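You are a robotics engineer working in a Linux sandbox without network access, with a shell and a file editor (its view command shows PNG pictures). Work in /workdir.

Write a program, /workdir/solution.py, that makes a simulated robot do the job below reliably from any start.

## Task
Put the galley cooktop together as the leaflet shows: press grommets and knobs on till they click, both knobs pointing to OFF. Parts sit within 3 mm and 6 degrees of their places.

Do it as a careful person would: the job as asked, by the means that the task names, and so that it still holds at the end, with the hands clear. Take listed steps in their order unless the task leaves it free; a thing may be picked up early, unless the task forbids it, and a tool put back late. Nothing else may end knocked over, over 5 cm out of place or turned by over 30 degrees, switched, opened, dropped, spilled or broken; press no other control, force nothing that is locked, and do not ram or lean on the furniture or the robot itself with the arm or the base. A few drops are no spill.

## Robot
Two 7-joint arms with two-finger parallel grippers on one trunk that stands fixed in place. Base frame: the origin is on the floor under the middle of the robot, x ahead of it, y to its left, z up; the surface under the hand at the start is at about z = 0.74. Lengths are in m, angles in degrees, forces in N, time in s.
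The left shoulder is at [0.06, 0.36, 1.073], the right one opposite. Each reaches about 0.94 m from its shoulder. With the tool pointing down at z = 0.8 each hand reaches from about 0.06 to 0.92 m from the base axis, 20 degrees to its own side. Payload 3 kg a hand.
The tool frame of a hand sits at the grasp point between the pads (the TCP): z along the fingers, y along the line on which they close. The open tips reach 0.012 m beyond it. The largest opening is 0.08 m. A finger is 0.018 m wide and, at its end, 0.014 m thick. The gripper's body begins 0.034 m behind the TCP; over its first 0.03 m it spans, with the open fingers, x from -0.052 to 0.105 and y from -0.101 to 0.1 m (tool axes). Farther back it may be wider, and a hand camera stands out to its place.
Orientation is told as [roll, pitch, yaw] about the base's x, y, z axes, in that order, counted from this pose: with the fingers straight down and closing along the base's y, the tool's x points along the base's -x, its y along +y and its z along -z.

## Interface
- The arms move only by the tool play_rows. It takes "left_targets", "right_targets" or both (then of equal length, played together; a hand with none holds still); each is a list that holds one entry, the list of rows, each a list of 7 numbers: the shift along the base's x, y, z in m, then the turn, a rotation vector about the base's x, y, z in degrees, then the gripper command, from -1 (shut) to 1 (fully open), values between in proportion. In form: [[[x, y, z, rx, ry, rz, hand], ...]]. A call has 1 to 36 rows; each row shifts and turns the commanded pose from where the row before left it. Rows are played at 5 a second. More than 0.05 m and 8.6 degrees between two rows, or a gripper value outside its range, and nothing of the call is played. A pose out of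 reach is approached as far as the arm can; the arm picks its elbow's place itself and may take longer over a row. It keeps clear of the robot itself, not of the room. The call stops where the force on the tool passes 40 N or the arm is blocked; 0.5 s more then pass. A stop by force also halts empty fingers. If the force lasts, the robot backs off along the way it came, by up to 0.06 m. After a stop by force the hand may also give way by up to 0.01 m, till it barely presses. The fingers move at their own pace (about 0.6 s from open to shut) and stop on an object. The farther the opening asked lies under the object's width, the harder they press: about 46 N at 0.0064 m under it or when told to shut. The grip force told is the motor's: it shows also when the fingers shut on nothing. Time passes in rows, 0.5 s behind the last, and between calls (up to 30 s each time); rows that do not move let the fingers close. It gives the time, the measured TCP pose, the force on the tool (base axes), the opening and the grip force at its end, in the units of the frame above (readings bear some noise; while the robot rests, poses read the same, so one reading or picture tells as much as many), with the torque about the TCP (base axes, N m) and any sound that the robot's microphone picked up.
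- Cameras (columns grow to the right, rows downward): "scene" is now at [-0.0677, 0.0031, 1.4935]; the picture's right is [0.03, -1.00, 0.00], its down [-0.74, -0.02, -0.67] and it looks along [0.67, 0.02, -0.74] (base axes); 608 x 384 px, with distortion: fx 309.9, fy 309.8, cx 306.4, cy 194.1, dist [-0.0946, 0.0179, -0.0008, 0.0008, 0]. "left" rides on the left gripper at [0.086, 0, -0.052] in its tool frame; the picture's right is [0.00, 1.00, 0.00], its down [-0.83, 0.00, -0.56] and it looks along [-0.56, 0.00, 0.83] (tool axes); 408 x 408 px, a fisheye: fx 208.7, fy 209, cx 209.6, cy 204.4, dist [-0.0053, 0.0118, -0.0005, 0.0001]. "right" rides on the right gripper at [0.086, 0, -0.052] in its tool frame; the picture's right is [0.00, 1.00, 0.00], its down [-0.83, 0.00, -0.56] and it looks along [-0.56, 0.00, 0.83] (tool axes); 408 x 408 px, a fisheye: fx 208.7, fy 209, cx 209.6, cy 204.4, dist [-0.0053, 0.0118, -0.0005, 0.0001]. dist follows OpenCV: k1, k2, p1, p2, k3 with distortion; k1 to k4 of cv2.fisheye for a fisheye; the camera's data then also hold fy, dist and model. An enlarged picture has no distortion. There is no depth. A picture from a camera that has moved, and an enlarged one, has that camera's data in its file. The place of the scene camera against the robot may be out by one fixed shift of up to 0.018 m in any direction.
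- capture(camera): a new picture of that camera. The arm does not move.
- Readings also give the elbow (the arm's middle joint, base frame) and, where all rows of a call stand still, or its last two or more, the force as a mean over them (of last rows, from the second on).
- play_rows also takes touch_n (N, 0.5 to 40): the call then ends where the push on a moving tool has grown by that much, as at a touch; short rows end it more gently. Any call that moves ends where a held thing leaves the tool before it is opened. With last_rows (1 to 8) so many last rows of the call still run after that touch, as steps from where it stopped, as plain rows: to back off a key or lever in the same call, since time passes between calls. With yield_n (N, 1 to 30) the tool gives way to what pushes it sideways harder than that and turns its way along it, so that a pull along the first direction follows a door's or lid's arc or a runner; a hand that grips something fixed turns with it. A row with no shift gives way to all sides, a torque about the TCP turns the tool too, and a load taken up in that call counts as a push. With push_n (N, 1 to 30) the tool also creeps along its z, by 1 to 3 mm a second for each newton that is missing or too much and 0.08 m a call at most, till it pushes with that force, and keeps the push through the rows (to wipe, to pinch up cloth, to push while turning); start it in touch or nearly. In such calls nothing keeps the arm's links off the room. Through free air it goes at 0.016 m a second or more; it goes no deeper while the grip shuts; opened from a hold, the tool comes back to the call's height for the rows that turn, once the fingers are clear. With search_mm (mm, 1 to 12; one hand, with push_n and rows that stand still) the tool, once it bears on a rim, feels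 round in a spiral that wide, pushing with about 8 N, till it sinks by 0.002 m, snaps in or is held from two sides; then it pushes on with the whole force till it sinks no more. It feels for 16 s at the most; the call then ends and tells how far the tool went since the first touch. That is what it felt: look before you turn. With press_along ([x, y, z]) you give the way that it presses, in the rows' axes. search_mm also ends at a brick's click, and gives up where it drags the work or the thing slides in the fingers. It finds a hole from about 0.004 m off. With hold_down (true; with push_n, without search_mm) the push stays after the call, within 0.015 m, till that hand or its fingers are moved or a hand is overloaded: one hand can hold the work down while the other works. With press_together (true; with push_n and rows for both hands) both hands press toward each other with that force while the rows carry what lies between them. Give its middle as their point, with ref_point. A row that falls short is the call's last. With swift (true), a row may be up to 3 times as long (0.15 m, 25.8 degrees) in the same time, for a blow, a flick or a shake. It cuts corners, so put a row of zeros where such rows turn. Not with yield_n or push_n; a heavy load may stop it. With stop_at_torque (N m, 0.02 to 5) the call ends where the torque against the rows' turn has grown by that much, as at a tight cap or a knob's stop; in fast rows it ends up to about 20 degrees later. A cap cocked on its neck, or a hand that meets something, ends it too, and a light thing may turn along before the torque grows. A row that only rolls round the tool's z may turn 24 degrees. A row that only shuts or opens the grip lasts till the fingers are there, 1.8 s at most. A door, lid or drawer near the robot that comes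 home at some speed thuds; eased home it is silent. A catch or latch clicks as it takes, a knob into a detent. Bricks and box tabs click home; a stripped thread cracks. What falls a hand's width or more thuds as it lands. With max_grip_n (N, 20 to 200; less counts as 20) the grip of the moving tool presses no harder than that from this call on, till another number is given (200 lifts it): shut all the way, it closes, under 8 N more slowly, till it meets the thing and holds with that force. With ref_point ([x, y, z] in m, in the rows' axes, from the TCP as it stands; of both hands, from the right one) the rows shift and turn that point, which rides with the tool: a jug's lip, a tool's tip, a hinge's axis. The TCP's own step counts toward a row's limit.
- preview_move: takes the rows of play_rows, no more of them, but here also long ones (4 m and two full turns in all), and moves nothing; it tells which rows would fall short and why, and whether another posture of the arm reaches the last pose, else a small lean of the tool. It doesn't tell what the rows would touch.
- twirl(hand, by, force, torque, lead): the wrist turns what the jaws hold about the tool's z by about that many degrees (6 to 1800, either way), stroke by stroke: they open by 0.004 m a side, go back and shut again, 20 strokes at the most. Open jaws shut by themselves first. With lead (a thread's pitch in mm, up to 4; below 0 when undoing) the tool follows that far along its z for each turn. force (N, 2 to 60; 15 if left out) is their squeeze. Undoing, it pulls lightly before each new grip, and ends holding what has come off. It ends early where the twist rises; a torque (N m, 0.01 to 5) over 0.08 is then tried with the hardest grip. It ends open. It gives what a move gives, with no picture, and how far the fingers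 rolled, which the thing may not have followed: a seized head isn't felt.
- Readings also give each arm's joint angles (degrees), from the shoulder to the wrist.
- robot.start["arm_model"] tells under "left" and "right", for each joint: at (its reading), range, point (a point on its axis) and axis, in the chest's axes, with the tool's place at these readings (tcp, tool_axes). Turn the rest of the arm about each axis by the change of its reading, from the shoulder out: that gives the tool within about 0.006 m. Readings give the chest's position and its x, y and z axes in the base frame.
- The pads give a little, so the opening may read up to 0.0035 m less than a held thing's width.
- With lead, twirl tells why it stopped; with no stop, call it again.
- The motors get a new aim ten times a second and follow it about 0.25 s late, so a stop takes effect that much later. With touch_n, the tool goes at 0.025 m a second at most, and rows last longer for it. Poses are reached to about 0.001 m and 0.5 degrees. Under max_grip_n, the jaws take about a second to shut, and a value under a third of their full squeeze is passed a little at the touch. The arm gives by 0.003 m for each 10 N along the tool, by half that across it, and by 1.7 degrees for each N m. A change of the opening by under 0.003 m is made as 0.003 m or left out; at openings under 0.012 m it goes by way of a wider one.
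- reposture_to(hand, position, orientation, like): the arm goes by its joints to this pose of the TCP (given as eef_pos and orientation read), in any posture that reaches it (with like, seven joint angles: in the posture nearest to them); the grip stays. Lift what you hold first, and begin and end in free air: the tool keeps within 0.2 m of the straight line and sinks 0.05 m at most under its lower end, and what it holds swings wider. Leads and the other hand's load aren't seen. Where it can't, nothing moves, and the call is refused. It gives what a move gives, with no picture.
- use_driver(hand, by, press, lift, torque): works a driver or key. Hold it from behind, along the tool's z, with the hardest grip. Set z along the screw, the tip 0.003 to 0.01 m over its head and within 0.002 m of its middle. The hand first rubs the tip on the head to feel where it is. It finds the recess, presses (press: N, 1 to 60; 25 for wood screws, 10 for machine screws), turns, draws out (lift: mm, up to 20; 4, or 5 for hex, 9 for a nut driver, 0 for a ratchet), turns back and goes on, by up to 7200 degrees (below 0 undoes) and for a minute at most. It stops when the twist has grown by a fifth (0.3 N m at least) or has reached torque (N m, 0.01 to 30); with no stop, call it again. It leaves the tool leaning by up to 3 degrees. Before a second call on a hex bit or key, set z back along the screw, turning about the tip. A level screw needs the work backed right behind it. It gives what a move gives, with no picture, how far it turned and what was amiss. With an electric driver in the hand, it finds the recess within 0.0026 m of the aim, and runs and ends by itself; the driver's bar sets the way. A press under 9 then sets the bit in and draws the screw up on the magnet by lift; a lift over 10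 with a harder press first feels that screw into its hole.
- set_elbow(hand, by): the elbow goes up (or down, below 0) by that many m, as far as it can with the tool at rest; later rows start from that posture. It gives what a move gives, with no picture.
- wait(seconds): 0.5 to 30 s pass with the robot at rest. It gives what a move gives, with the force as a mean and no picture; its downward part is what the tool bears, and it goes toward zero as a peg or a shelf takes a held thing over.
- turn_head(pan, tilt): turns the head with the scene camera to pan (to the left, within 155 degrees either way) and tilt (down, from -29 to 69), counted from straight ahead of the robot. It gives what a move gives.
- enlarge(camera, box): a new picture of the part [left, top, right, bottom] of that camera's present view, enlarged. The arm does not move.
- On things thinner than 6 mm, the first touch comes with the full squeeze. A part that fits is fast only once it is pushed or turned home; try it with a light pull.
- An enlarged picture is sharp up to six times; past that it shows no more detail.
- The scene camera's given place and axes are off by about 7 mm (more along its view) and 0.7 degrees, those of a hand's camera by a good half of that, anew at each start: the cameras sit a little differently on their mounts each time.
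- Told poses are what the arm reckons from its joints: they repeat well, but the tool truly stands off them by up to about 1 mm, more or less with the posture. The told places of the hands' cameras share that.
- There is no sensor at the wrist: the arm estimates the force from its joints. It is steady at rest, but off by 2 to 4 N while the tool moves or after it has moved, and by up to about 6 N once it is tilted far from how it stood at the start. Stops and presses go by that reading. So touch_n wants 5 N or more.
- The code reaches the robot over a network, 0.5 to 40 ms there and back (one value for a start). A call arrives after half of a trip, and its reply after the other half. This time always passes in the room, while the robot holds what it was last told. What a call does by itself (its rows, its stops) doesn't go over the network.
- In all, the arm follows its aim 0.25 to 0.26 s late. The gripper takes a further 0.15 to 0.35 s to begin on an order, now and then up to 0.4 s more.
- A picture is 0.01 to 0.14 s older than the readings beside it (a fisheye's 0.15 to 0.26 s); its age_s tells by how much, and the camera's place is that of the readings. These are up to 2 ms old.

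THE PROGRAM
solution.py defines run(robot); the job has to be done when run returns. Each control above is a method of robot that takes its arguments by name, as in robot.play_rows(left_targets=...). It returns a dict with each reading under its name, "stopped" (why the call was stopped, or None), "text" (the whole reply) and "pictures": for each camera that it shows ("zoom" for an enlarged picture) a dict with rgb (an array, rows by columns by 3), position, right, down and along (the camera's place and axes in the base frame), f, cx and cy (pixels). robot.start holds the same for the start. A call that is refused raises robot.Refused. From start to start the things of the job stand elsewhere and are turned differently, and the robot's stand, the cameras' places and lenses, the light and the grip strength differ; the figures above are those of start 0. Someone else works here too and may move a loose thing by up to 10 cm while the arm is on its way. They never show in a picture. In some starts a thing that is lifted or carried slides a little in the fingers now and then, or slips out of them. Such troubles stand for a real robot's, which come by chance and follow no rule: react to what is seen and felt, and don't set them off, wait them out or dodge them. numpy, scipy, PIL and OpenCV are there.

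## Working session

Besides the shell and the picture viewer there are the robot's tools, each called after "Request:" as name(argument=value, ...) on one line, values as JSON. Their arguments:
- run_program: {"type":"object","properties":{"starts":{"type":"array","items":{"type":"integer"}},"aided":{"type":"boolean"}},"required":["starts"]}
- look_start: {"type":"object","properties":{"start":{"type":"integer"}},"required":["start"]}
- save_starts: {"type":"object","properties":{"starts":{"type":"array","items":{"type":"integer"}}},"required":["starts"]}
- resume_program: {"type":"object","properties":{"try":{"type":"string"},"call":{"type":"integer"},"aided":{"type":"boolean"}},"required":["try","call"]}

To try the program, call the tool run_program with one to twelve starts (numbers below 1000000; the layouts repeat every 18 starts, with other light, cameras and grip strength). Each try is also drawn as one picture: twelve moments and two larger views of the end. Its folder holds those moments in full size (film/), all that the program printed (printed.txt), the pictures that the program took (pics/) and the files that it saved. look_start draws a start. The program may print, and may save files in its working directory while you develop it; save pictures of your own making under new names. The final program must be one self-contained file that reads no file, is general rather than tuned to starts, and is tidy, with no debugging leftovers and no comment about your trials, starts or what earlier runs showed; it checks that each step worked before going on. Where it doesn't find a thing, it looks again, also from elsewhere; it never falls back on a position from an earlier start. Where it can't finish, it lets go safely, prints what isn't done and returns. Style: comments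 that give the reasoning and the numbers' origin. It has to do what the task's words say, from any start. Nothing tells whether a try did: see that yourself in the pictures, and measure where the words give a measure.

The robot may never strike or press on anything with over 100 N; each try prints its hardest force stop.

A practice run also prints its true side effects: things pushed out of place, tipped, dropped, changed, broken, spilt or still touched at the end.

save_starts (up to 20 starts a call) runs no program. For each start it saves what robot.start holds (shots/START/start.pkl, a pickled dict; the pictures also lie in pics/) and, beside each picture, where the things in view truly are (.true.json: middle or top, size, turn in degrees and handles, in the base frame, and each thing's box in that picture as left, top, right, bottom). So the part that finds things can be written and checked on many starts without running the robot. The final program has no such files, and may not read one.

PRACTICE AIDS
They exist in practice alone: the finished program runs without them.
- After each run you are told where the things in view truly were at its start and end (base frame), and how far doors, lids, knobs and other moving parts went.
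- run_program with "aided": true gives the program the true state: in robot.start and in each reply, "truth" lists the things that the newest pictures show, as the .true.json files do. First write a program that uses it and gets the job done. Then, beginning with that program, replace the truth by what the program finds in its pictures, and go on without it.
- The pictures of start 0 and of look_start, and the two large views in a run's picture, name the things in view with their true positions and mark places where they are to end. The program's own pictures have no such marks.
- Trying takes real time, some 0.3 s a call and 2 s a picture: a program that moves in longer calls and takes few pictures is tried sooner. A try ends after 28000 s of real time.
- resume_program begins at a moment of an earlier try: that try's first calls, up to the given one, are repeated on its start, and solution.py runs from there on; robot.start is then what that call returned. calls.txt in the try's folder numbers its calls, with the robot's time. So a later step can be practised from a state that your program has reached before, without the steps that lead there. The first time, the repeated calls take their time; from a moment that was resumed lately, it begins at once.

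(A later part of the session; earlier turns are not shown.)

View /workdir/runs/017_start37/film.png

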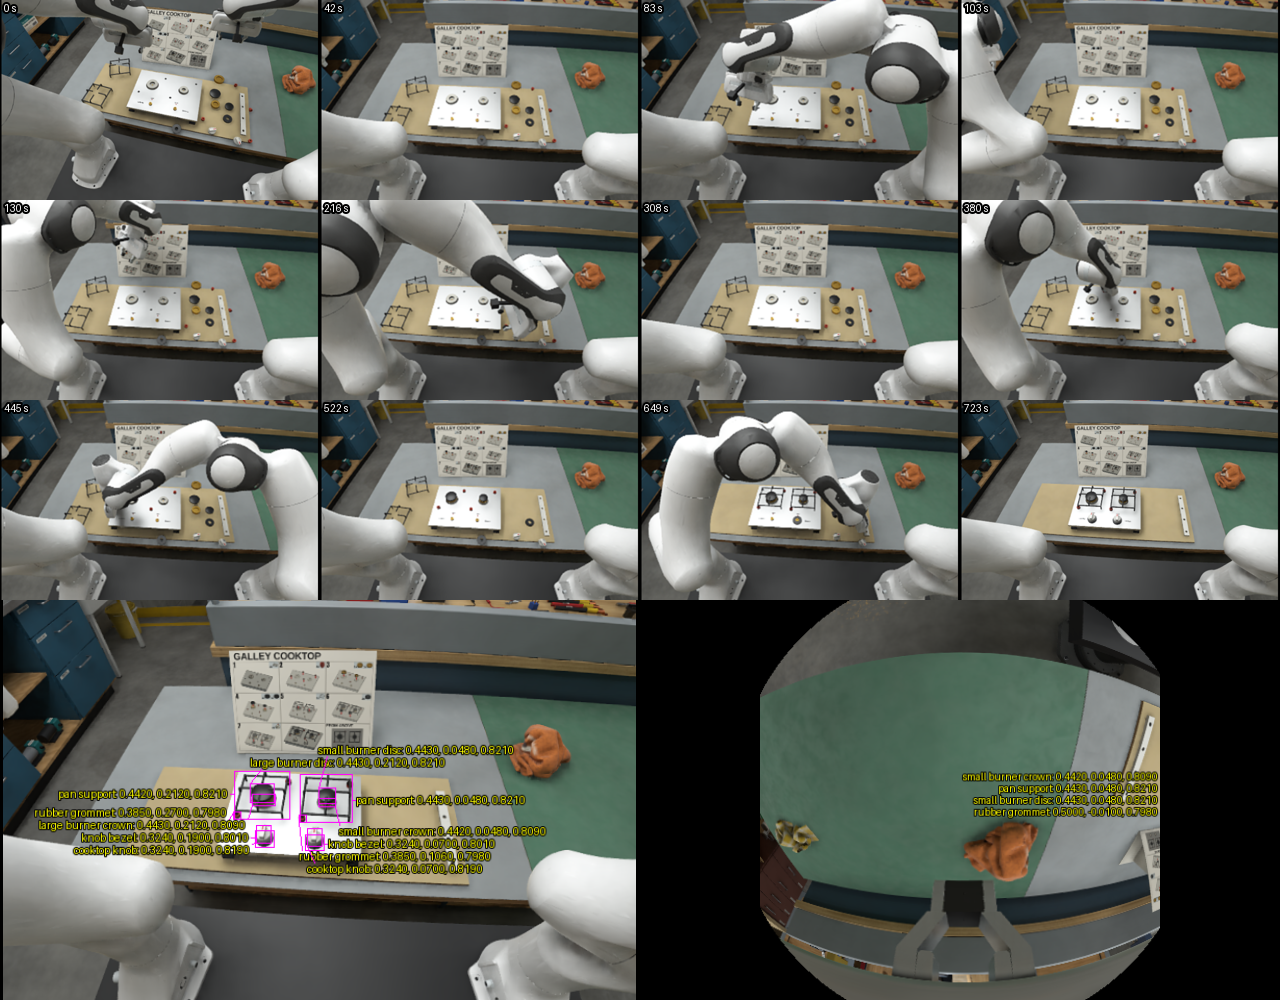

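```bash
cd /workdir/dev && for s in 37 38; do echo "=== $s snaps"; ./L 017_start$s | grep -c 'snap'; ./L 017_start$s | grep 'press grommet\|unwound'; done; for s in 42 49 50; do echo "=== $s"; ./T 017_start$s 4 6; done; for s in 38 40 42 43 49 50 52; do ./L 017_start$s | grep -c unwound; done
```

```text
=== 37 snaps
6
[132 342s] press grommet mid[499.6,-10.1,797.8] tilt0
[158 374s] press grommet mid[500,153.9,797.8] tilt0
[186 409s] press grommet mid[384.9,105.2,797.8] tilt0
[212 442s] press grommet mid[385.3,269.1,797.7] tilt0
=== 38 snaps
6
[47 81s] press grommet mid[550,154.5,798.3] tilt0
[73 109s] press grommet mid[434.9,105.5,798.3] tilt0
[97 131s] press grommet mid[549.9,-9.6,798.3] tilt0
[121 154s] press grommet mid[435,269.5,798.3] tilt0
=== 42
[41 70s] lowered True off [0.2,0.5,0.4]
[44 72s] look True score 0.95 grommet mid[383.7,5.1,799.9] tilt0 moved [-0.1,0,1.5]
[44 72s] offset [-0.1,0,1.5] mm 0.0 deg
[44 72s] press grommet mid[384.3,5.8,797.9] tilt0
[47 76s] ! {'touch_n': 7} the force on the tool changed by as much as was asked snap 
[50 77s] plan grommet mid[564.8,-283.3,758] tilt0 right cost 0.5 seat 0 grasp [564.8,-283.3,771] rpy[0,0,30] place [499.5,54.4,811] rpy[0,0,60]
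[53 80s] look True score 1.36 grommet mid[564.5,-282.7,758] tilt0 moved [-0.3,0.7,0]
[55 80s] plan grommet mid[564.5,-282.7,758] tilt0 right cost -0.5 seat 0 grasp [564.5,-282.7,771] rpy[0,0,30] place [499.5,54.4,811] rpy[0,0,60]
[58 84s] gripped 0.0156 2.9 off [0.5,-0.2,0.3]
[61 88s] load True score 0.87 w 0.0156 shift [-1.5,0.7,0.6] turn [-0.4,0.4,0]
[62 88s] drift [-1.1,-0.1,0.2] 0.14
--
[115 140s] press grommet mid[384.9,169.8,798] tilt0
[119 146s] ! {'push_n': 30,'press_along': [0,0,-1]} None snap 
[122 147s] plan small burner crown mid[424.2,-204.5,759.6] tilt0 right cost 0.3 seat 0 grasp [424.3,-204.5,773.1] rpy[0,0,75] place [441.6,-51.9,822.9] rpy[0,0,60]
[125 150s] look False score -2.96 small burner crown mid[424.2,-204.5,759.6] tilt0 moved [0,0,0]
[125 150s] PRINT Looking round again: the small burner crown isn't where it was seen.
[128 159s] unwound right [55,39,-117,128,36,75,-78] [-18,-17,-30,130,-9,65,-43]
[138 159s] plan small burner crown mid[405.2,-243,759.8] tilt0 left cost 1.8 seat 0 grasp [405.3,-243,773.3] rpy[0,0,-75] place [441.6,-51.9,822.9] rpy[0,0,-60]
[141 197s] look True score 1.68 small burner crown mid[406.2,-243.7,759.5] tilt0 moved [1,-0.7,-0.4]
[143 197s] plan small burner crown mid[406.2,-243.7,759.5] tilt0 left cost -0.8 seat 0 grasp [406.2,-243.7,773] rpy[0,0,-75] place [441.6,-51.9,822.9] rpy[0,0,-60]
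[146 202s] gripped 0.0429 47.9 off [-0.2,0.2,0.6]
[149 204s] load True score 0.78 w 0.0429 shift [-0.2,0.2,-0.3] turn [-0.2,-0.1,0]
=== 49
[247 291s] look True score 0.88 bezel mid[505.2,-204,752.9] tilt0 moved [0.8,0.4,-0.5]
[249 291s] plan bezel mid[505.2,-204,752.9] tilt0 left cost 1.5 seat 1 grasp [505.2,-204,762.6] rpy[0,0,-75] place [474.1,-29.6,810.6] rpy[0,0,-60]
[252 296s] gripped 0.0426 42.9 off [0.2,-0.3,-0.2]
[254 299s] ! {} the held thing left the tool 
[254 299s] PRINT Looking round again: the bezel slipped out of the left hand.
[268 306s] plan bezel mid[469.8,-278.3,753] tilt0 right cost 3.3 seat 0 grasp [469.8,-278.3,762.7] rpy[0,0,30] place [474.3,90.4,810.6] rpy[0,0,60]
[271 329s] look True score 1.17 bezel mid[469.2,-277.9,753] tilt0 moved [-0.5,0.4,0]
[273 329s] plan bezel mid[469.2,-277.9,753] tilt0 right cost 0.8 seat 0 grasp [469.2,-277.9,762.7] rpy[0,0,30] place [474.3,90.4,810.6] rpy[0,0,60]
[276 333s] ! {} the force on the tool passed its limit at 40 N (the readings are from after the stop) 
[278 335s] PRINT Looking round again: the grip on the bezel isn't right.
[290 339s] plan bezel mid[469.1,-277.5,752.9] tilt0 right cost 3.4 seat 0 grasp [469.1,-277.5,762.7] rpy[0,0,30] place [474.3,90.4,810.6] rpy[0,0,60]
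[293 361s] look True score 1.16 bezel mid[467.3,-277.2,752.9] tilt0 moved [-1.8,0.2,0]
[295 361s] plan bezel mid[467.3,-277.2,752.9] tilt0 right cost 0.8 seat 0 grasp [467.3,-277.2,762.7] rpy[0,0,30] place [474.3,90.4,810.6] rpy[0,0,60]
[298 365s] gripped 0.0428 42.9 off [0,-0.1,-0.5]
[301 369s] load True score 1.12 w 0.0428 shift [-1.7,0.8,0.2] turn [0.1,-0.1,0]
[302 369s] drift [-0.9,0,-0.5] -0.14
=== 50
[183 223s] look True score 1.25 small burner crown mid[543.4,48.6,808.3] tilt0 moved [0.6,1.3,-1.2]
[183 223s] offset [0.6,1.3,-1.2] mm 0.0 deg
[185 223s] plan large burner disc mid[682.9,-214.3,757.9] tilt18 right cost 3.6 seat 0 grasp [686.3,-214.1,768.4] rpy[0,18,4] place [542.1,211.5,832.6] rpy[0,0,75]
[188 226s] look False score -0.49 large burner disc mid[682.9,-214.3,757.9] tilt18 moved [0,0,0]
[188 226s] PRINT Looking round again: the large burner disc isn't where it was seen.
[191 236s] unwound right [72,25,-128,130,21,68,-67] [-18,-17,-30,130,-9,65,-43]
 missing ['large burner disc']
[202 270s] by hand 
[204 270s] plan large burner disc mid[692.9,-216,753.7] tilt18 right cost 3.8 seat 0 grasp [696.2,-216.3,764.2] rpy[-5,17,-21] place [542.1,211.5,832.6] rpy[0,0,75]
[207 278s] look False score -0.44 large burner disc mid[692.9,-216,753.7] tilt18 moved [0,0,0]
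[207 278s] PRINT Looking round again: the large burner disc isn't where it was seen.
 missing ['large burner disc']
[220 320s] by hand 
[222 320s] plan large burner disc mid[693,-215.2,745.8] tilt0 right cost 3.9 seat 0 grasp [696,-215.2,756.8] rpy[0,0,180] place [541.3,208.6,832.6] rpy[0,0,75]
[225 327s] look True score 0.44 large burner disc mid[689.2,-217.8,752.1] tilt28 moved [-3.8,-2.6,6.3]
[227 327s] plan large burner disc mid[689.2,-217.8,752.1] tilt28 right cost 6.0 seat 0 grasp [694.4,-218.5,761.7] rpy[0,-28,172] place [542.1,211.5,832.6] rpy[0,0,75]
[230 330s] look True score 1.14 large burner disc mid[692.8,-216.7,754.3] tilt25 moved [3.6,1.1,2.2]
0
0
1
0
0
1
0
```

```bash
cd /workdir && cat src/c_kit.py src/g_plan.py
```

```text
# ---------------------------------------------------------------------------
# The kit, in mm, as measured in enlarged pictures. The cooktop's frame has its origin in the
# middle of the top plate, x from the knobs to the burners, y toward the large burner.
# ---------------------------------------------------------------------------

TABLE = -57
PLATE = (-125, 125, -170, 170, 0)           # from x to x, from y to y, top
BOARD = (-155, 175, -430, 430, -48)         # the body is clamped to this board, the rack fixed on it
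RACK = (-125, 119, -407, -383, -39)
RACK_HOLES = [(x, -395) for x in (-105, -37, 31, 99)]
LARGE, SMALL = (32, 82), (32, -82)          # the burners
FOOT = 57.5                                 # a pan support's feet, from its middle in x and y
HOLES = [(x + s * FOOT, y - s * FOOT) for x, y in (LARGE, SMALL) for s in (1, -1)]
SPINDLES = [(-86, 60), (-86, -60)]          # each with its OFF dot 28.5 further along x

FITTINGS = [(*LARGE, [(0, 33), (11, 29)], [(10.9, 14), (11, 14)]),
            (*SMALL, [(0, 26), (11, 22)], [(10.9, 10), (11, 10)]),
            *[(x, y, [(0, 8), (8.1, 8), (9, 7), (9.01, 3), (19, 3), (20, 2)], None) for x, y in SPINDLES]]
MARKS = [rectangle(*PLATE), *[ring(x, y, 0, 5.7) for x, y in HOLES],
         *[ring(x + 28.5, y, 0, 2.5) for x, y in SPINDLES]]
COOKTOP = Shape(2.5, FITTINGS, lines=MARKS)
KIT = Shape(6, FITTINGS, [((-125, -170, -10), (125, 170, 0)), ((-105, -150, -48), (105, 150, -10))],
            lines=[*MARKS, rectangle(*BOARD), rectangle(*RACK)])
# The leaflet stands behind the cooktop and leans back; its frame is at the middle of its foot.
LEAFLET = Shape(8, lines=[[(0, -210, 1), (0, 210, 1), (148, 210, 264), (148, -210, 264), (0, -210, 1)]])

TOOL_DOWN = np.diag([-1.0, 1.0, -1.0, 1.0])             # the tool's axes at orientation [0, 0, 0]
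TIPS = 0.012                                            # the fingertips' reach beyond the TCP


def leaning(degrees, count):
    """Stances that lean by so much, to so many sides."""
    return products(turns_about_z(count), [pitched(degrees)])


class Grip:
    """A way to hold a part: the width (mm) between the pads, and the tool's poses with their costs."""

    def __init__(self, width, handles, costs):
        self.width, self.handles, self.costs = width * MM, np.array(handles), np.array(costs)


def rim_grip(width, low, high, spins=1):
    """The grip on a round wall between two heights, at any lean.

    The pads meet the wall along a line. The more of it lies on them (they span 8 either way in
    the tool's x and -5 to 11 in its z), the safer the hold; 4.5 is the least that is taken.
    """
    handles, costs = [], []
    line = np.outer(np.linspace(low, high, 25), UP) * MM
    for lean, x, z in grid(np.arange(-170, 181, 10), (-6, -3, 0, 3, 6), (3, 5, 6.5, 7.5, 9, 10)):
        handle = pose(line.mean(0), (0, lean * DEG, 0)) @ TOOL_DOWN @ pose((-x * MM, 0, -z * MM))
        across, _, along = carry(inverse(handle), line).T / MM
        held = np.mean((abs(across) < 8) & (along > -5) & (along < 11)) * (high - low)
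        if held >= 4.5:
            handles.append(handle)
            costs.append(0.4 * max(8 - held, 0) + (x / 5) ** 2 + 0.01 * abs(lean))
    return Grip(width, products(turns_about_z(spins), handles), np.tile(costs, spins))


class Kind:
    """One sort of part. Its frame has the origin in the middle of its underside, as fitted.

    colour: that of its marked points, by default all of it.
    grips: the first is for fitting it, any others only for freeing or turning it.
    seats: its places.  entry: how far it sinks into one.
    stances: the attitudes from which the search for it in a picture starts, likeliest first.
    clarity: the shares of its edges that a picture must bear out for a likely and for a certain
    sighting. They differ since some edges are faint, such as black on black.
    symmetry: in how many turns about its axis it looks alike (24 stands for round).
    lying: the leans at which it stays on its side when let go.
    holed: whether it has a bezel's hole, for those that are otherwise much alike.
    """

    def __init__(self, name, colour, shape, grips, seats, entry, stances, clarity,
                 symmetry=24, lying=(90, -90), clicks=False, soft=False, marked=None, holed=None):
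        self.name, self.colour, self.shape, self.grips = name, colour, shape, grips
        self.seats, self.entry = [pose(np.array(seat) * MM) for seat in seats], entry * MM
        self.stances, self.clarity, self.turns = stances, clarity, turns_about_z(symmetry)
        # How it may be set down: upright, on its side or on its head.
        self.resting = [[pitched(0)], [pitched(lean) for lean in lying], [pitched(180)]]
        self.round, self.clicks, self.soft, self.holed = symmetry == 24, clicks, soft, holed
        self.solid, self.height = bool(shape.lathes), shape.skin[:, 2].max()
        self.marked = shape.skin[::len(shape.skin) // 80] if marked is None else np.array(marked) * MM


ROUND_STANCES = [[np.eye(4)], leaning(22, 8), [*leaning(45, 8), pitched(180)],
                 [*leaning(68, 12), *leaning(90, 12), *leaning(158, 8)]]


def crown(size, burner, radius, spigot, recess):
    shape = Shape(2, [(0, 0, [(0, spigot - 1), (1, spigot), (9, spigot), (9.01, radius), (21, radius)],
                       [(14, recess), (20, recess), (21, recess + 1)])])
    return Kind(f"{size} burner crown", "gold", shape, [rim_grip(2 * radius, 9, 21)],
                [(*burner, 2)], 9, ROUND_STANCES, (0.42, 0.54))


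def disc(size, burner, radius, spigot):
    shape = Shape(2, [(0, 0, [(0, spigot - 1), (1, spigot), (5.9, spigot), (5.91, radius),
                              (13.1, radius), (15, 0)], None)])
    return Kind(f"{size} burner disc", "dark", shape, [rim_grip(2 * radius, 6, 13)],
                [(*burner, 17)], 6, ROUND_STANCES, (0.56, 0.74), holed=False)


def grommet():
    shape = Shape(1, [(0, 0, [(0, 3.7), (0.8, 4.6), (8, 4.6), (8.01, 8.5), (18, 8.5)],
                       [(9, 3.4), (16.5, 3.4), (18, 5)])])
    stances = [[np.eye(4)], [*leaning(84, 12), *leaning(25, 6), pitched(180)],
               [*leaning(55, 10), *leaning(115, 10), *leaning(150, 6)]]
    # One that lies close along an edge is pulled clear by its ends; its stem may have sunk by 13 degrees.
    by_ends = [pose((0, 0, 0.009), (angle * DEG, 0, 0)) @ pitched(90) @ pose((-x * MM, 0, -z * MM))
               for angle, x, z in grid((-103, -90, -77, 77, 90, 103), (-6, -3, 0, 3, 6), (6, 7.5, 9))]
    grips = [rim_grip(17, 8, 18), Grip(18, by_ends, np.full(len(by_ends), 3))]
    # It tips off its head at a lean of 128 degrees, so 110 is as good as on its side.
    return Kind("grommet", "red", shape, grips, [(x, y, -8) for x, y in HOLES], 8, stances, (0.45, 0.72),
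                lying=(90, -90, 110, -110), clicks=True, soft=True)


def pan_support():
    """A square wire frame on four posts, with four fingers that rise from it and point inward."""
    quarter = [((FOOT, FOOT, 1.2), (FOOT, FOOT, 22), 2.7), ((FOOT, 3 - FOOT, 24.6), (FOOT, FOOT - 3, 24.6), 2.75),
               ((FOOT, 0, 28), (FOOT, 0, 39), 2.65), ((FOOT - 5, 0, 43.6), (18, 0, 43.6), 2.65)]
    wires = [(carry(turn, a), carry(turn, b), radius) for turn in turns_about_z(4) for a, b, radius in quarter]
    shape = Shape(3, wires=wires)
    # It is held by a finger's tip, near its weight, and with the camera outside, to see it whole.
    leans = np.array([0, -15, 15, -30, 30])
    handles = [pose((-0.029, 0, 0.0436), (0, lean * DEG, 0)) @ TOOL_DOWN @ pose((0, 0, -0.005)) for lean in leans]
    # Dropped over the plate's edge, it leans there by up to 30 degrees.
    stances = [turns_about_z(15, np.pi / 2),
               *(products(leaning(degrees, 8), turns_about_z(10, np.pi / 2)) for degrees in (12, 26))]
    return Kind("pan support", "dark", shape, [Grip(6, handles, abs(leans) / 15)],
                [(*LARGE, 0), (*SMALL, 0)], 10, stances, (0.55, 0.76), symmetry=4,
                marked=np.vstack([points for points, _, _ in shape.wires])[::3] / MM)


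BEZEL_HOLE = Shape(1.5, lines=[ring(0, 0, -0.5, 8.5)])  # from the top's middle


def bezel():
    shape = Shape(2, [(0, 0, [(0, 22), (7, 22), (8, 21)], [(0, 8.5), (8, 8.5)])])
    stances = [*ROUND_STANCES[:2], leaning(45, 8), [*leaning(68, 12), *leaning(89, 12)]]
    return Kind("bezel", "dark", shape, [rim_grip(44, 0, 7.5)], [(x, y, 0) for x, y in SPINDLES], 9,
                stances, (0.58, 0.75), marked=np.vstack([ring(0, 0, z, 15)[::2] for z in (0, 8)]), holed=True)


def knob():
    """A skirt with a fin on it. The fin's red stripe points along x, which is OFF when seated."""
    # The fin is 26 high, but its edges are rounded and show a millimetre lower.
    fin = [rectangle(-15.6, 15.6, -5.9, 5.9, 25), rectangle(2, 14.7, -1.65, 1.65, 26),
           *[[(x, y, 14), (x, y, 25)] for x, y in grid((-15.6, 15.6), (-5.9, 5.9))]]
    shape = Shape(1.5, [(0, 0, [(0, 17), (12, 17), (13, 16)], None)],
                  [((-15.6, -5.9, 12), (15.6, 5.9, 25))], lines=fin)
    # Held by its fin it points just where the hand does. The fingertips stay 2 over the skirt.
    leans = np.tile(span(30, 10), 2)
    by_fin = [pose((0, 0, 0.015 + 0.009 * abs(np.sin(lean * DEG))), (0, lean * DEG, 0)) @ TOOL_DOWN
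              @ pose((0, 0, -TIPS)) for lean in span(30, 10)]
    grips = [Grip(12, products(turns_about_z(2), by_fin), abs(leans) / 20), rim_grip(34, 0, 12, spins=24)]
    stances = [turns_about_z(18), products(leaning(24, 6), turns_about_z(12)),
               products([*leaning(55, 10), *leaning(95, 12)], turns_about_z(8))]
    return Kind("knob", "red", shape, grips, [(x, y, 9) for x, y in SPINDLES], 11, stances, (0.5, 0.66),
                symmetry=1, clicks=True, marked=[(x, 0, 26) for x in range(4, 14)])


CROWNS = [crown("large", LARGE, 29, 12.5, 18), crown("small", SMALL, 22, 8.5, 13)]
# The leaflet's steps 2 to 7; its step 1 is the body, which already stands on the board.
STEPS = [[grommet()], CROWNS, [disc("large", LARGE, 29, 17.5), disc("small", SMALL, 22, 12.5)],
         [pan_support()], [bezel()], [knob()]]
KINDS = [kind for step in STEPS for kind in step]


# ---------------------------------------------------------------------------
# Planning: which hand holds a part how, and where it takes it
# ---------------------------------------------------------------------------

STANDOFF = 0.03                             # the hand looks from this far before it takes a part
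BERTH = 0.005                               # the open pads' distance from the part
HOVER = 0.014                               # a carried part waits this far over its place's entry


def approach(tool):
    """The way out of a grasp: as nearly up as the open fingers can slide along the part."""
    closing = tool[..., :3, 1]
    return unit(UP - closing[..., 2:] * closing)


def pose_costs(arm, tools, terrain, tips):
    """What speaks against each pose of the tool; endless if it is out of reach or touches anything.

    tips are the points on the fingers.
    """
    costs = np.full(len(tools), np.inf)
    alive = np.flatnonzero((tools[:, 2, 2] < -np.cos(65 * DEG)) & (abs(tools[:, 2, 1]) < np.sin(32 * DEG)))
    if len(alive):
        costs[alive] = arm.strain(tools[alive]) + 8 * tools[alive, 2, 1] ** 2
    # Changing hands takes time, and a hand that is already there had best stay turned as it is.
    costs += 0.8 * arm.is_parked()
    there = np.linalg.norm(tools[:, :3, 3] - arm.tool[:3, 3], axis=1) < 0.05
    costs[there] += 2 * np.linalg.norm(tools[there, :3, :3] - arm.tool[:3, :3], axis=(1, 2)) - 1
    # Points, the heights they keep over, the least gap and the gap that is ample.
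    for points, heights, least, ample in ((tips, terrain.tight, 0.0004, 0.002), (BULK, terrain.wide, 0.003, 0.012)):
        alive = np.flatnonzero(np.isfinite(costs))
        gaps = terrain.gaps(tools[alive], points, heights)
        costs[alive] += np.where(gaps < least, np.inf, 1.5 * np.maximum((ample - gaps) / (ample - least), 0))
    alive = np.flatnonzero(np.isfinite(costs))
    if len(alive):
        # The wrist is a ball of 65 mm; its lowest point and a ring round it stand for it.
        wrists = np.tile(np.eye(4), (len(alive), 1, 1))
        wrists[:, :3, 3] = arm.posture(tools[alive])[0]
        ball = np.vstack([ring(0, 0, -0.04, 0.055)[::6], (0, 0, -0.068)])
        costs[alive[terrain.gaps(wrists, ball, terrain.wide) < 0.012]] = np.inf
    return costs


def finger_sweep(grip):
    """Points on the fingers from holding a part to standing open round it."""
    return np.vstack([fingers(grip.width), fingers(grip.width + 2 * BERTH)])


def grasps(arm, part, grip, terrain):
    """For each of the grip's handles the best pose to take the part by it, and its cost."""
    turns, tips = part.kind.turns, finger_sweep(grip)
    tools = products(part.T @ turns, grip.handles)
    costs = pose_costs(arm, tools, terrain, tips)
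    alive = np.flatnonzero(np.isfinite(costs))
    before = tools[alive].copy()
    before[:, :3, 3] += approach(before) * 0.012
    costs[alive[terrain.gaps(before, tips, terrain.tight) < 0.0004]] = np.inf
    # The camera should have a clear view of the part from where the hand waits.
    before[:, :3, 3] += approach(before) * (STANDOFF - 0.012)
    sight = np.linspace(CAMERA_IN_TOOL, (0, 0, 0.005 + STANDOFF), 25)[:-3]
    costs[alive] += 2.0 * (terrain.gaps(before, sight, terrain.tight) < 0)
    costs = costs.reshape(len(turns), -1) + grip.costs
    best = costs.argmin(0), np.arange(len(grip.handles))
    return tools.reshape(len(turns), -1, 4, 4)[best], costs[best]


class Goal:
    """A place for a part: a seat, or a spot to rest it on. All of poses will do for it."""

    def __init__(self, poses, cost=0.0, seat=None):
        self.poses, self.cost, self.seat = poses, cost, seat


def seat_goals(bench, kind):
    return [Goal(bench.cooktop @ kind.seats[number] @ kind.turns, seat=number) for number in bench.open_seats(kind)]


def rest_goals(bench, kind, terrain, stances, near):
    """Flat, free spots of the plate and the board, for the part in these stances; nearest first."""
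    stances = [pose((*-carry(T, kind.shape.middle)[:2], 0.0005 - carry(T, kind.shape.skin)[:, 2].min())) @ T
               for T in stances]
    radius = np.linalg.norm(carry(stances[-1], kind.shape.skin)[:, :2], axis=1).max() + 0.012
    patch = np.vstack([ring(0, 0, 0, r)[::3] for r in np.linspace(0, radius, int(radius / 0.004) + 1)])
    spots = []
    for x, y in grid(span(0.15, 0.03), span(0.42, 0.03)):
        cells = terrain.cells(x + patch[:, 0], y + patch[:, 1])
        floor = terrain.ground[cells].min()
        if terrain.tight[cells].max() < floor + 0.001 \
                and np.linalg.norm(np.array(HOLES) * MM - (x, y), axis=1).min() > radius + 0.006:
            spots.append(bench.cooktop @ pose((x, y, floor)))
    spots.sort(key=lambda spot: np.linalg.norm((spot[:3, 3] - near)[:2]))
    poses = products(turns_about_z(12), stances)
    return [Goal(spot @ poses, 3 * np.linalg.norm((spot[:3, 3] - near)[:2])) for spot in spots]


def placings(arm, grip, handles, goal, terrain, drop=0.0):
    """For each handle the best of the goal's poses for the part, and its cost.

    drop is how far short of its place the part may be let go, if the fingertips come down first.
    """
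    tools = raised(products(goal.poses, handles), drop)
    costs = pose_costs(arm, tools, terrain, finger_sweep(grip)) + goal.cost
    if goal.seat is not None:
        # A camera that is tipped down toward the plate can't tell where a seat is.
        costs += 30 * np.minimum(tools[:, 2, 0], 0) ** 2
    costs = costs.reshape(len(goal.poses), -1)
    return goal.poses[costs.argmin(0)], costs.min(0)


class Plan:
    """The arm takes the part with its tool at grasp and brings the part to target, a pose of the goal."""

    def __init__(self, cost, arm, grip, handle, grasp, goal, target):
        self.cost, self.arm, self.grip, self.handle, self.grasp = cost, arm, grip, handle, grasp
        self.goal, self.target = goal, target


def plans_to(goals, arms, part, grips, terrain):
    """The best plan for each goal and arm, best first, with the first of the grips that has any."""
    for grip in grips:
        options, plans = [(arm, *grasps(arm, part, grip, terrain)) for arm in arms], []
        # One that hangs over an edge may have to be held with the fingertips under its underside.
        for drop in (0, 0.003):
            for arm, tools, costs in options:
                usable = np.argsort(costs)[:min(np.isfinite(costs).sum(), 600)]
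                for goal in goals if len(usable) else ():
                    targets, more = placings(arm, grip, grip.handles[usable], goal, terrain, drop)
                    k = np.argmin(costs[usable] + more)
                    if np.isfinite(more[k]):
                        plans.append(Plan(costs[usable[k]] + more[k], arm, grip, grip.handles[usable[k]],
                                          tools[usable[k]], goal, targets[k]))
            if plans:
                return sorted(plans, key=lambda plan: plan.cost)
    return []


def plan_for(part, arms, bench, terrain, may_shift=True):
    """The next move that brings this part nearer to a seat, or None.

    Where no hand can take it there at once, it is rested on the way. A hand that leans one way
    as it takes a part and the other way as it sets it down turns it by a quarter; so one on its
    head is laid on its side, and one on its side stood up. Failing that it is only shifted: into
    the open, or to where the other hand reaches it.
    """
    kind = part.kind
    plans = plans_to(seat_goals(bench, kind), arms, part, kind.grips[:1], terrain)
    if plans:
        return plans[0]
    quarters, fallback = round(angle_between(part.T[:3, 2], UP) / (90 * DEG)), None
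    for stance in range(max(quarters - 1, 0), quarters + may_shift):
        rests = rest_goals(bench, kind, terrain, kind.resting[stance], carry(bench.cooktop, (-0.06, 0, 0)))
        for first in range(0, min(len(rests), 80), 20):
            for plan in plans_to(rests[first:first + 20], arms, part, kind.grips, terrain)[:3]:
                # Off its head is a gain in any case; other moves should leave a way to go on.
                if (quarters, stance) == (2, 1) or plan_for(Part(kind, plan.target), arms, bench, terrain, False):
                    return plan
                fallback = fallback or plan
    return fallback if may_shift else None


def rest_for_load(arm, bench, terrain):
    """A pose in which to rest the part in the hand as it is now held, or None."""
    kind = arm.load.kind
    for stances in kind.resting:
        for goal in rest_goals(bench, kind, terrain, stances, arm.tool[:3, 3]):
            targets, costs = placings(arm, arm.grip, [inverse(arm.hold)], goal, terrain, drop=0.008)
            if np.isfinite(costs[0]):
                return targets[0]
    return None


def cheapest(arms, tools, terrain, opening, extra=0.0):
    """The arm and the one of these poses that suit best, or None."""
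    costs = np.array([pose_costs(arm, tools, terrain, fingers(opening)) + extra for arm in arms])
    arm, tool = np.unravel_index(costs.argmin(), costs.shape)
    return (arms[arm], tools[tool]) if np.isfinite(costs.min()) else None


def vantage(arms, point, distance, terrain):
    """An arm and a pose from which its camera looks steeply down on the point, or None."""
    leans = [pitched(lean) @ TOOL_DOWN for lean in (34, 17, 0, -17)]
    cameras = products(turns_about_z(24), leans) @ arms[0].camera_in_tool
    cameras[:, :3, 3] = point - distance * cameras[:, :3, 2]
    sight = np.outer(np.linspace(0, distance - 0.04, 40), UP)
    extra = 8 * angle_between(cameras[:, :3, 2], -UP) + 10 * (terrain.gaps(cameras, sight, terrain.wide) < 0)
    return cheapest(arms, cameras @ inverse(arms[0].camera_in_tool), terrain, 0.08, extra)


def route(arm, goal, terrain):
    """Poses that take the tool to the goal just over all that is on the way.

    The hand keeps low, so that a part that slips doesn't fall far.
    """
    way = arm.swing(arm.tool, goal, 80)
    if terrain is None:
        return arm.in_rows(way)
    run = np.r_[0, np.cumsum(np.linalg.norm(np.diff(way[:, :2, 3], axis=0), axis=1)
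                             + 0.1 * np.linalg.norm(np.diff(way[:, :3, 1], axis=0), axis=1))]
    load = [] if arm.load is None else [carry(arm.hold, arm.load.kind.shape.skin)]
    points = np.vstack([BULK, fingers(arm.width), fingers(arm.opening), *load])
    # A short hop needs no more berth than the poses at its ends have. A longer way stays over the
    # plate's level, and so over any loose part, even one that was moved since it was seen.
    heights, berth = (terrain.tight, 0.003) if run[-1] < 0.02 else (np.maximum(terrain.wide, 0), 0.012)
    needed = way[:, 2, 3] + berth - terrain.gaps(way, points, heights)
    # The arm rounds corners off, so it rises early and sinks late, on a slope of 1.
    distance = abs(run[:, None] - run)
    way[:, 2, 3] = np.maximum(way[:, 2, 3], np.max(needed - np.maximum(distance - 0.025, 0), axis=1))
    up = [*arm.line(arm.tool, way[0]), way[0]] if way[0, 2, 3] > arm.tool[2, 3] + 0.002 else []
    down = [way[-1], *arm.line(way[-1], goal, 0.025)] if way[-1, 2, 3] > goal[2, 3] + 0.0005 else []
    return [*up, *arm.in_rows(way), *down]
```

```bash
cd /workdir/dev && awk '/^\[24[0-9] /,/^\[33[0-9] /' /workdir/runs/017_start49/log.txt | cut -c1-200 | head -60; cat show.py st.py; python show.py 017_start49 271 293
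```

```text
[242 287s cpu102]   look True score 1.02 pan support mid[591.4, 111.4, 820.2] tilt0 merit303 moved [-0.9, 0.2, 0.4]
[242 287s cpu102]   offset [-0.9, 0.2, 0.4] mm 0.2 deg
[242 287s cpu102] == advance
[244 287s cpu102]  plan bezel mid[504.3, -204.4, 753.4] tilt0 merit77 left cost 2.1 seat 1 grasp [504.4, -204.4, 763.1] rpy[-0.0, 0.0, -75.0] place [474.1, -29.6, 810.6] rpy[-0.0, 0.0, -60.0]
[247 291s cpu103]   look True score 0.88 bezel mid[505.2, -204.0, 752.9] tilt0 merit77 moved [0.8, 0.4, -0.5]
[249 291s cpu103]  plan bezel mid[505.2, -204.0, 752.9] tilt0 merit77 left cost 1.5 seat 1 grasp [505.2, -204.0, 762.6] rpy[0.0, 0.0, -75.0] place [474.1, -29.6, 810.6] rpy[-0.0, 0.0, -60.0]
[252 296s cpu103]   gripped 0.0426 42.9 off [0.2, -0.3, -0.2]
[254 299s cpu103]    ! play_rows {} the held thing left the tool  
[254 299s cpu103] PRINT Looking round again: the bezel slipped out of the left hand.
[260 306s cpu103] leaflet [828.2, 86.5, 740.0] [0.0, -0.0, -12.4]
[266 306s cpu121] parts 
      bezel mid[469.8, -278.3, 753.0] tilt0 merit72 
      knob mid[409.8, -370.0, 762.0] tilt1 merit72 
      bezel mid[473.6, -29.6, 801.6] tilt0 merit56 
      knob mid[397.0, -264.3, 760.4] tilt30 merit46 
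   missing []
[266 306s cpu121] == advance
[268 306s cpu121]  plan bezel mid[469.8, -278.3, 753.0] tilt0 merit72 right cost 3.3 seat 0 grasp [469.8, -278.3, 762.7] rpy[0.0, 0.0, 30.0] place [474.3, 90.4, 810.6] rpy[0.0, 0.0, 60.0]
[271 329s cpu121]   look True score 1.17 bezel mid[469.2, -277.9, 753.0] tilt0 merit72 moved [-0.5, 0.4, -0.0]
[273 329s cpu121]  plan bezel mid[469.2, -277.9, 753.0] tilt0 merit72 right cost 0.8 seat 0 grasp [469.2, -277.9, 762.7] rpy[0.0, 0.0, 30.0] place [474.3, 90.4, 810.6] rpy[0.0, 0.0, 60.0]
[276 333s cpu121]    ! play_rows {} the force on the tool passed its limit at 40 N (the readings are from after the stop)  
[278 335s cpu121] PRINT Looking round again: the grip on the bezel isn't right.
[282 339s cpu122] leaflet [828.0, 86.8, 739.9] [0.0, -0.0, -12.4]
[288 339s cpu139] parts 
      bezel mid[469.1, -277.5, 752.9] tilt0 merit74 
      knob mid[409.8, -370.1, 762.0] tilt1 merit73 
      bezel mid[473.3, -29.3, 802.0] tilt0 merit59 
      knob mid[396.9, -264.3, 760.3] tilt30 merit48 
   missing []
[288 339s cpu139] == advance
[290 339s cpu139]  plan bezel mid[469.1, -277.5, 752.9] tilt0 merit74 right cost 3.4 seat 0 grasp [469.1, -277.5, 762.7] rpy[0.0, 0.0, 30.0] place [474.3, 90.4, 810.6] rpy[0.0, 0.0, 60.0]
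[293 361s cpu139]   look True score 1.16 bezel mid[467.3, -277.2, 752.9] tilt0 merit74 moved [-1.8, 0.2, 0.0]
[295 361s cpu139]  plan bezel mid[467.3, -277.2, 752.9] tilt0 merit74 right cost 0.8 seat 0 grasp [467.3, -277.2, 762.7] rpy[0.0, 0.0, 30.0] place [474.3, 90.4, 810.6] rpy[0.0, 0.0, 60.0]
[298 365s cpu139]   gripped 0.0428 42.9 off [0.0, -0.1, -0.5]
[301 369s cpu139]   load True score 1.12 w 0.0428 shift [-1.7, 0.8, 0.2] turn [0.1, -0.1, -0.0]
[302 369s cpu140]   drift [-0.9, 0.0, -0.5] -0.14
[304 372s cpu140]   lowered True off [0.3, -0.1, 0.4]
[307 374s cpu140]   look True score 1.43 bezel mid[473.7, 90.0, 801.0] tilt0 merit74 moved [0.3, -0.4, 0.6]
[307 374s cpu140]   offset [0.3, -0.4, 0.6] mm 0.0 deg
[307 374s cpu140] == advance
[309 374s cpu140]  plan bezel mid[473.3, -29.3, 802.0] tilt0 merit59 right cost 1.7 seat 1 grasp [473.3, -29.3, 811.8] rpy[0.0, 0.0, 30.0] place [474.1, -29.6, 810.6] rpy[0.0, 0.0, 30.0]
[312 376s cpu140]   look True score 1.58 bezel mid[472.9, -29.1, 801.0] tilt0 merit59 moved [-0.4, 0.2, -1.0]
[314 376s cpu140]  plan bezel mid[472.9, -29.1, 801.0] tilt0 merit59 right cost -0.2 seat 1 grasp [473.0, -29.1, 810.7] rpy[0.0, 0.0, 30.0] place [474.1, -29.6, 810.6] rpy[0.0, 0.0, 30.0]
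[317 381s cpu140]   gripped 0.0424 42.5 off [0.2, -0.4, -0.3]
[320 382s cpu140]   load True score 1.05 w 0.0424 shift [-0.7, 1.2, 0.7] turn [0.3, -0.3, -0.1]
[321 382s cpu141]   drift [-1.1, 0.6, -0.2] -0.1
[323 385s cpu141]   lowered True off [-0.0, 0.0, -0.2]
[326 387s cpu141]   look True score 1.55 bezel mid[472.7, -29.1, 801.0] tilt0 merit59 moved [-0.3, -0.1, 0.4]
[326 387s cpu141]   offset [-0.3, -0.1, 0.4] mm 0.0 deg
[326 387s cpu141] == advance
[330 393s cpu141]  plan knob mid[396.9, -264.3, 760.3] tilt30 merit48 left cost 4.9 seat 0 grasp [389.9, -264.0, 772.4] rpy[29.0, 8.0, -107.0] place [474.3, 90.4, 832.9] rpy[0.0, 0.0, -0.0]
"""show.py RUN call call ... : mosaic of the pictures of these calls"""
from common import *
R=records(sys.argv[1]); ims=[]
off=int(os.environ.get('OFF',0))
for c in sys.argv[2:]:
    for k,p in R[int(c)-off][2]['pictures'].items():
        im=p['rgb'][...,::-1].copy(); cv2.putText(im,f'{c} {k}',(4,16),0,.5,(0,255,0),1); ims.append(im)
mos(ims,'m.png',min(3,len(ims)))
from common import *
g=load(); globals().update(g)
np.set_printoptions(suppress=True,precision=1,linewidth=200)
def tvec(T): return f'{(T[:3,3]*1000).round().astype(int).tolist()} {Rotation.from_matrix((T@TOOL_DOWN)[:3,:3]).as_euler("xyz",degrees=True).round(0).astype(int).tolist()}'
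R0=records('010_start0')
def bench_at(run,call):
    S=pickle.load(open(f'/workdir/runs/{run}/states.pkl','rb')); S=pickle.loads(S[max(c for c in S if c<=call)])
    b=Bench(); b.cooktop,b.leaflet=S['cooktop'],S['leaflet']
    for d in S['parts']:
        p=Part(KINDS[d['kind']],d['T'],d['score'],d['merit']); p.seat,p.fast=d['seat'],d['fast']; b.parts.append(p)
    rb=Replay(R0); arms=[Arm(rb,'left'),Arm(rb,'right')]
    for a,d in zip(arms,S['arms']): a.tool=a.parking; a.mount=d['mount']
    return b,arms
```

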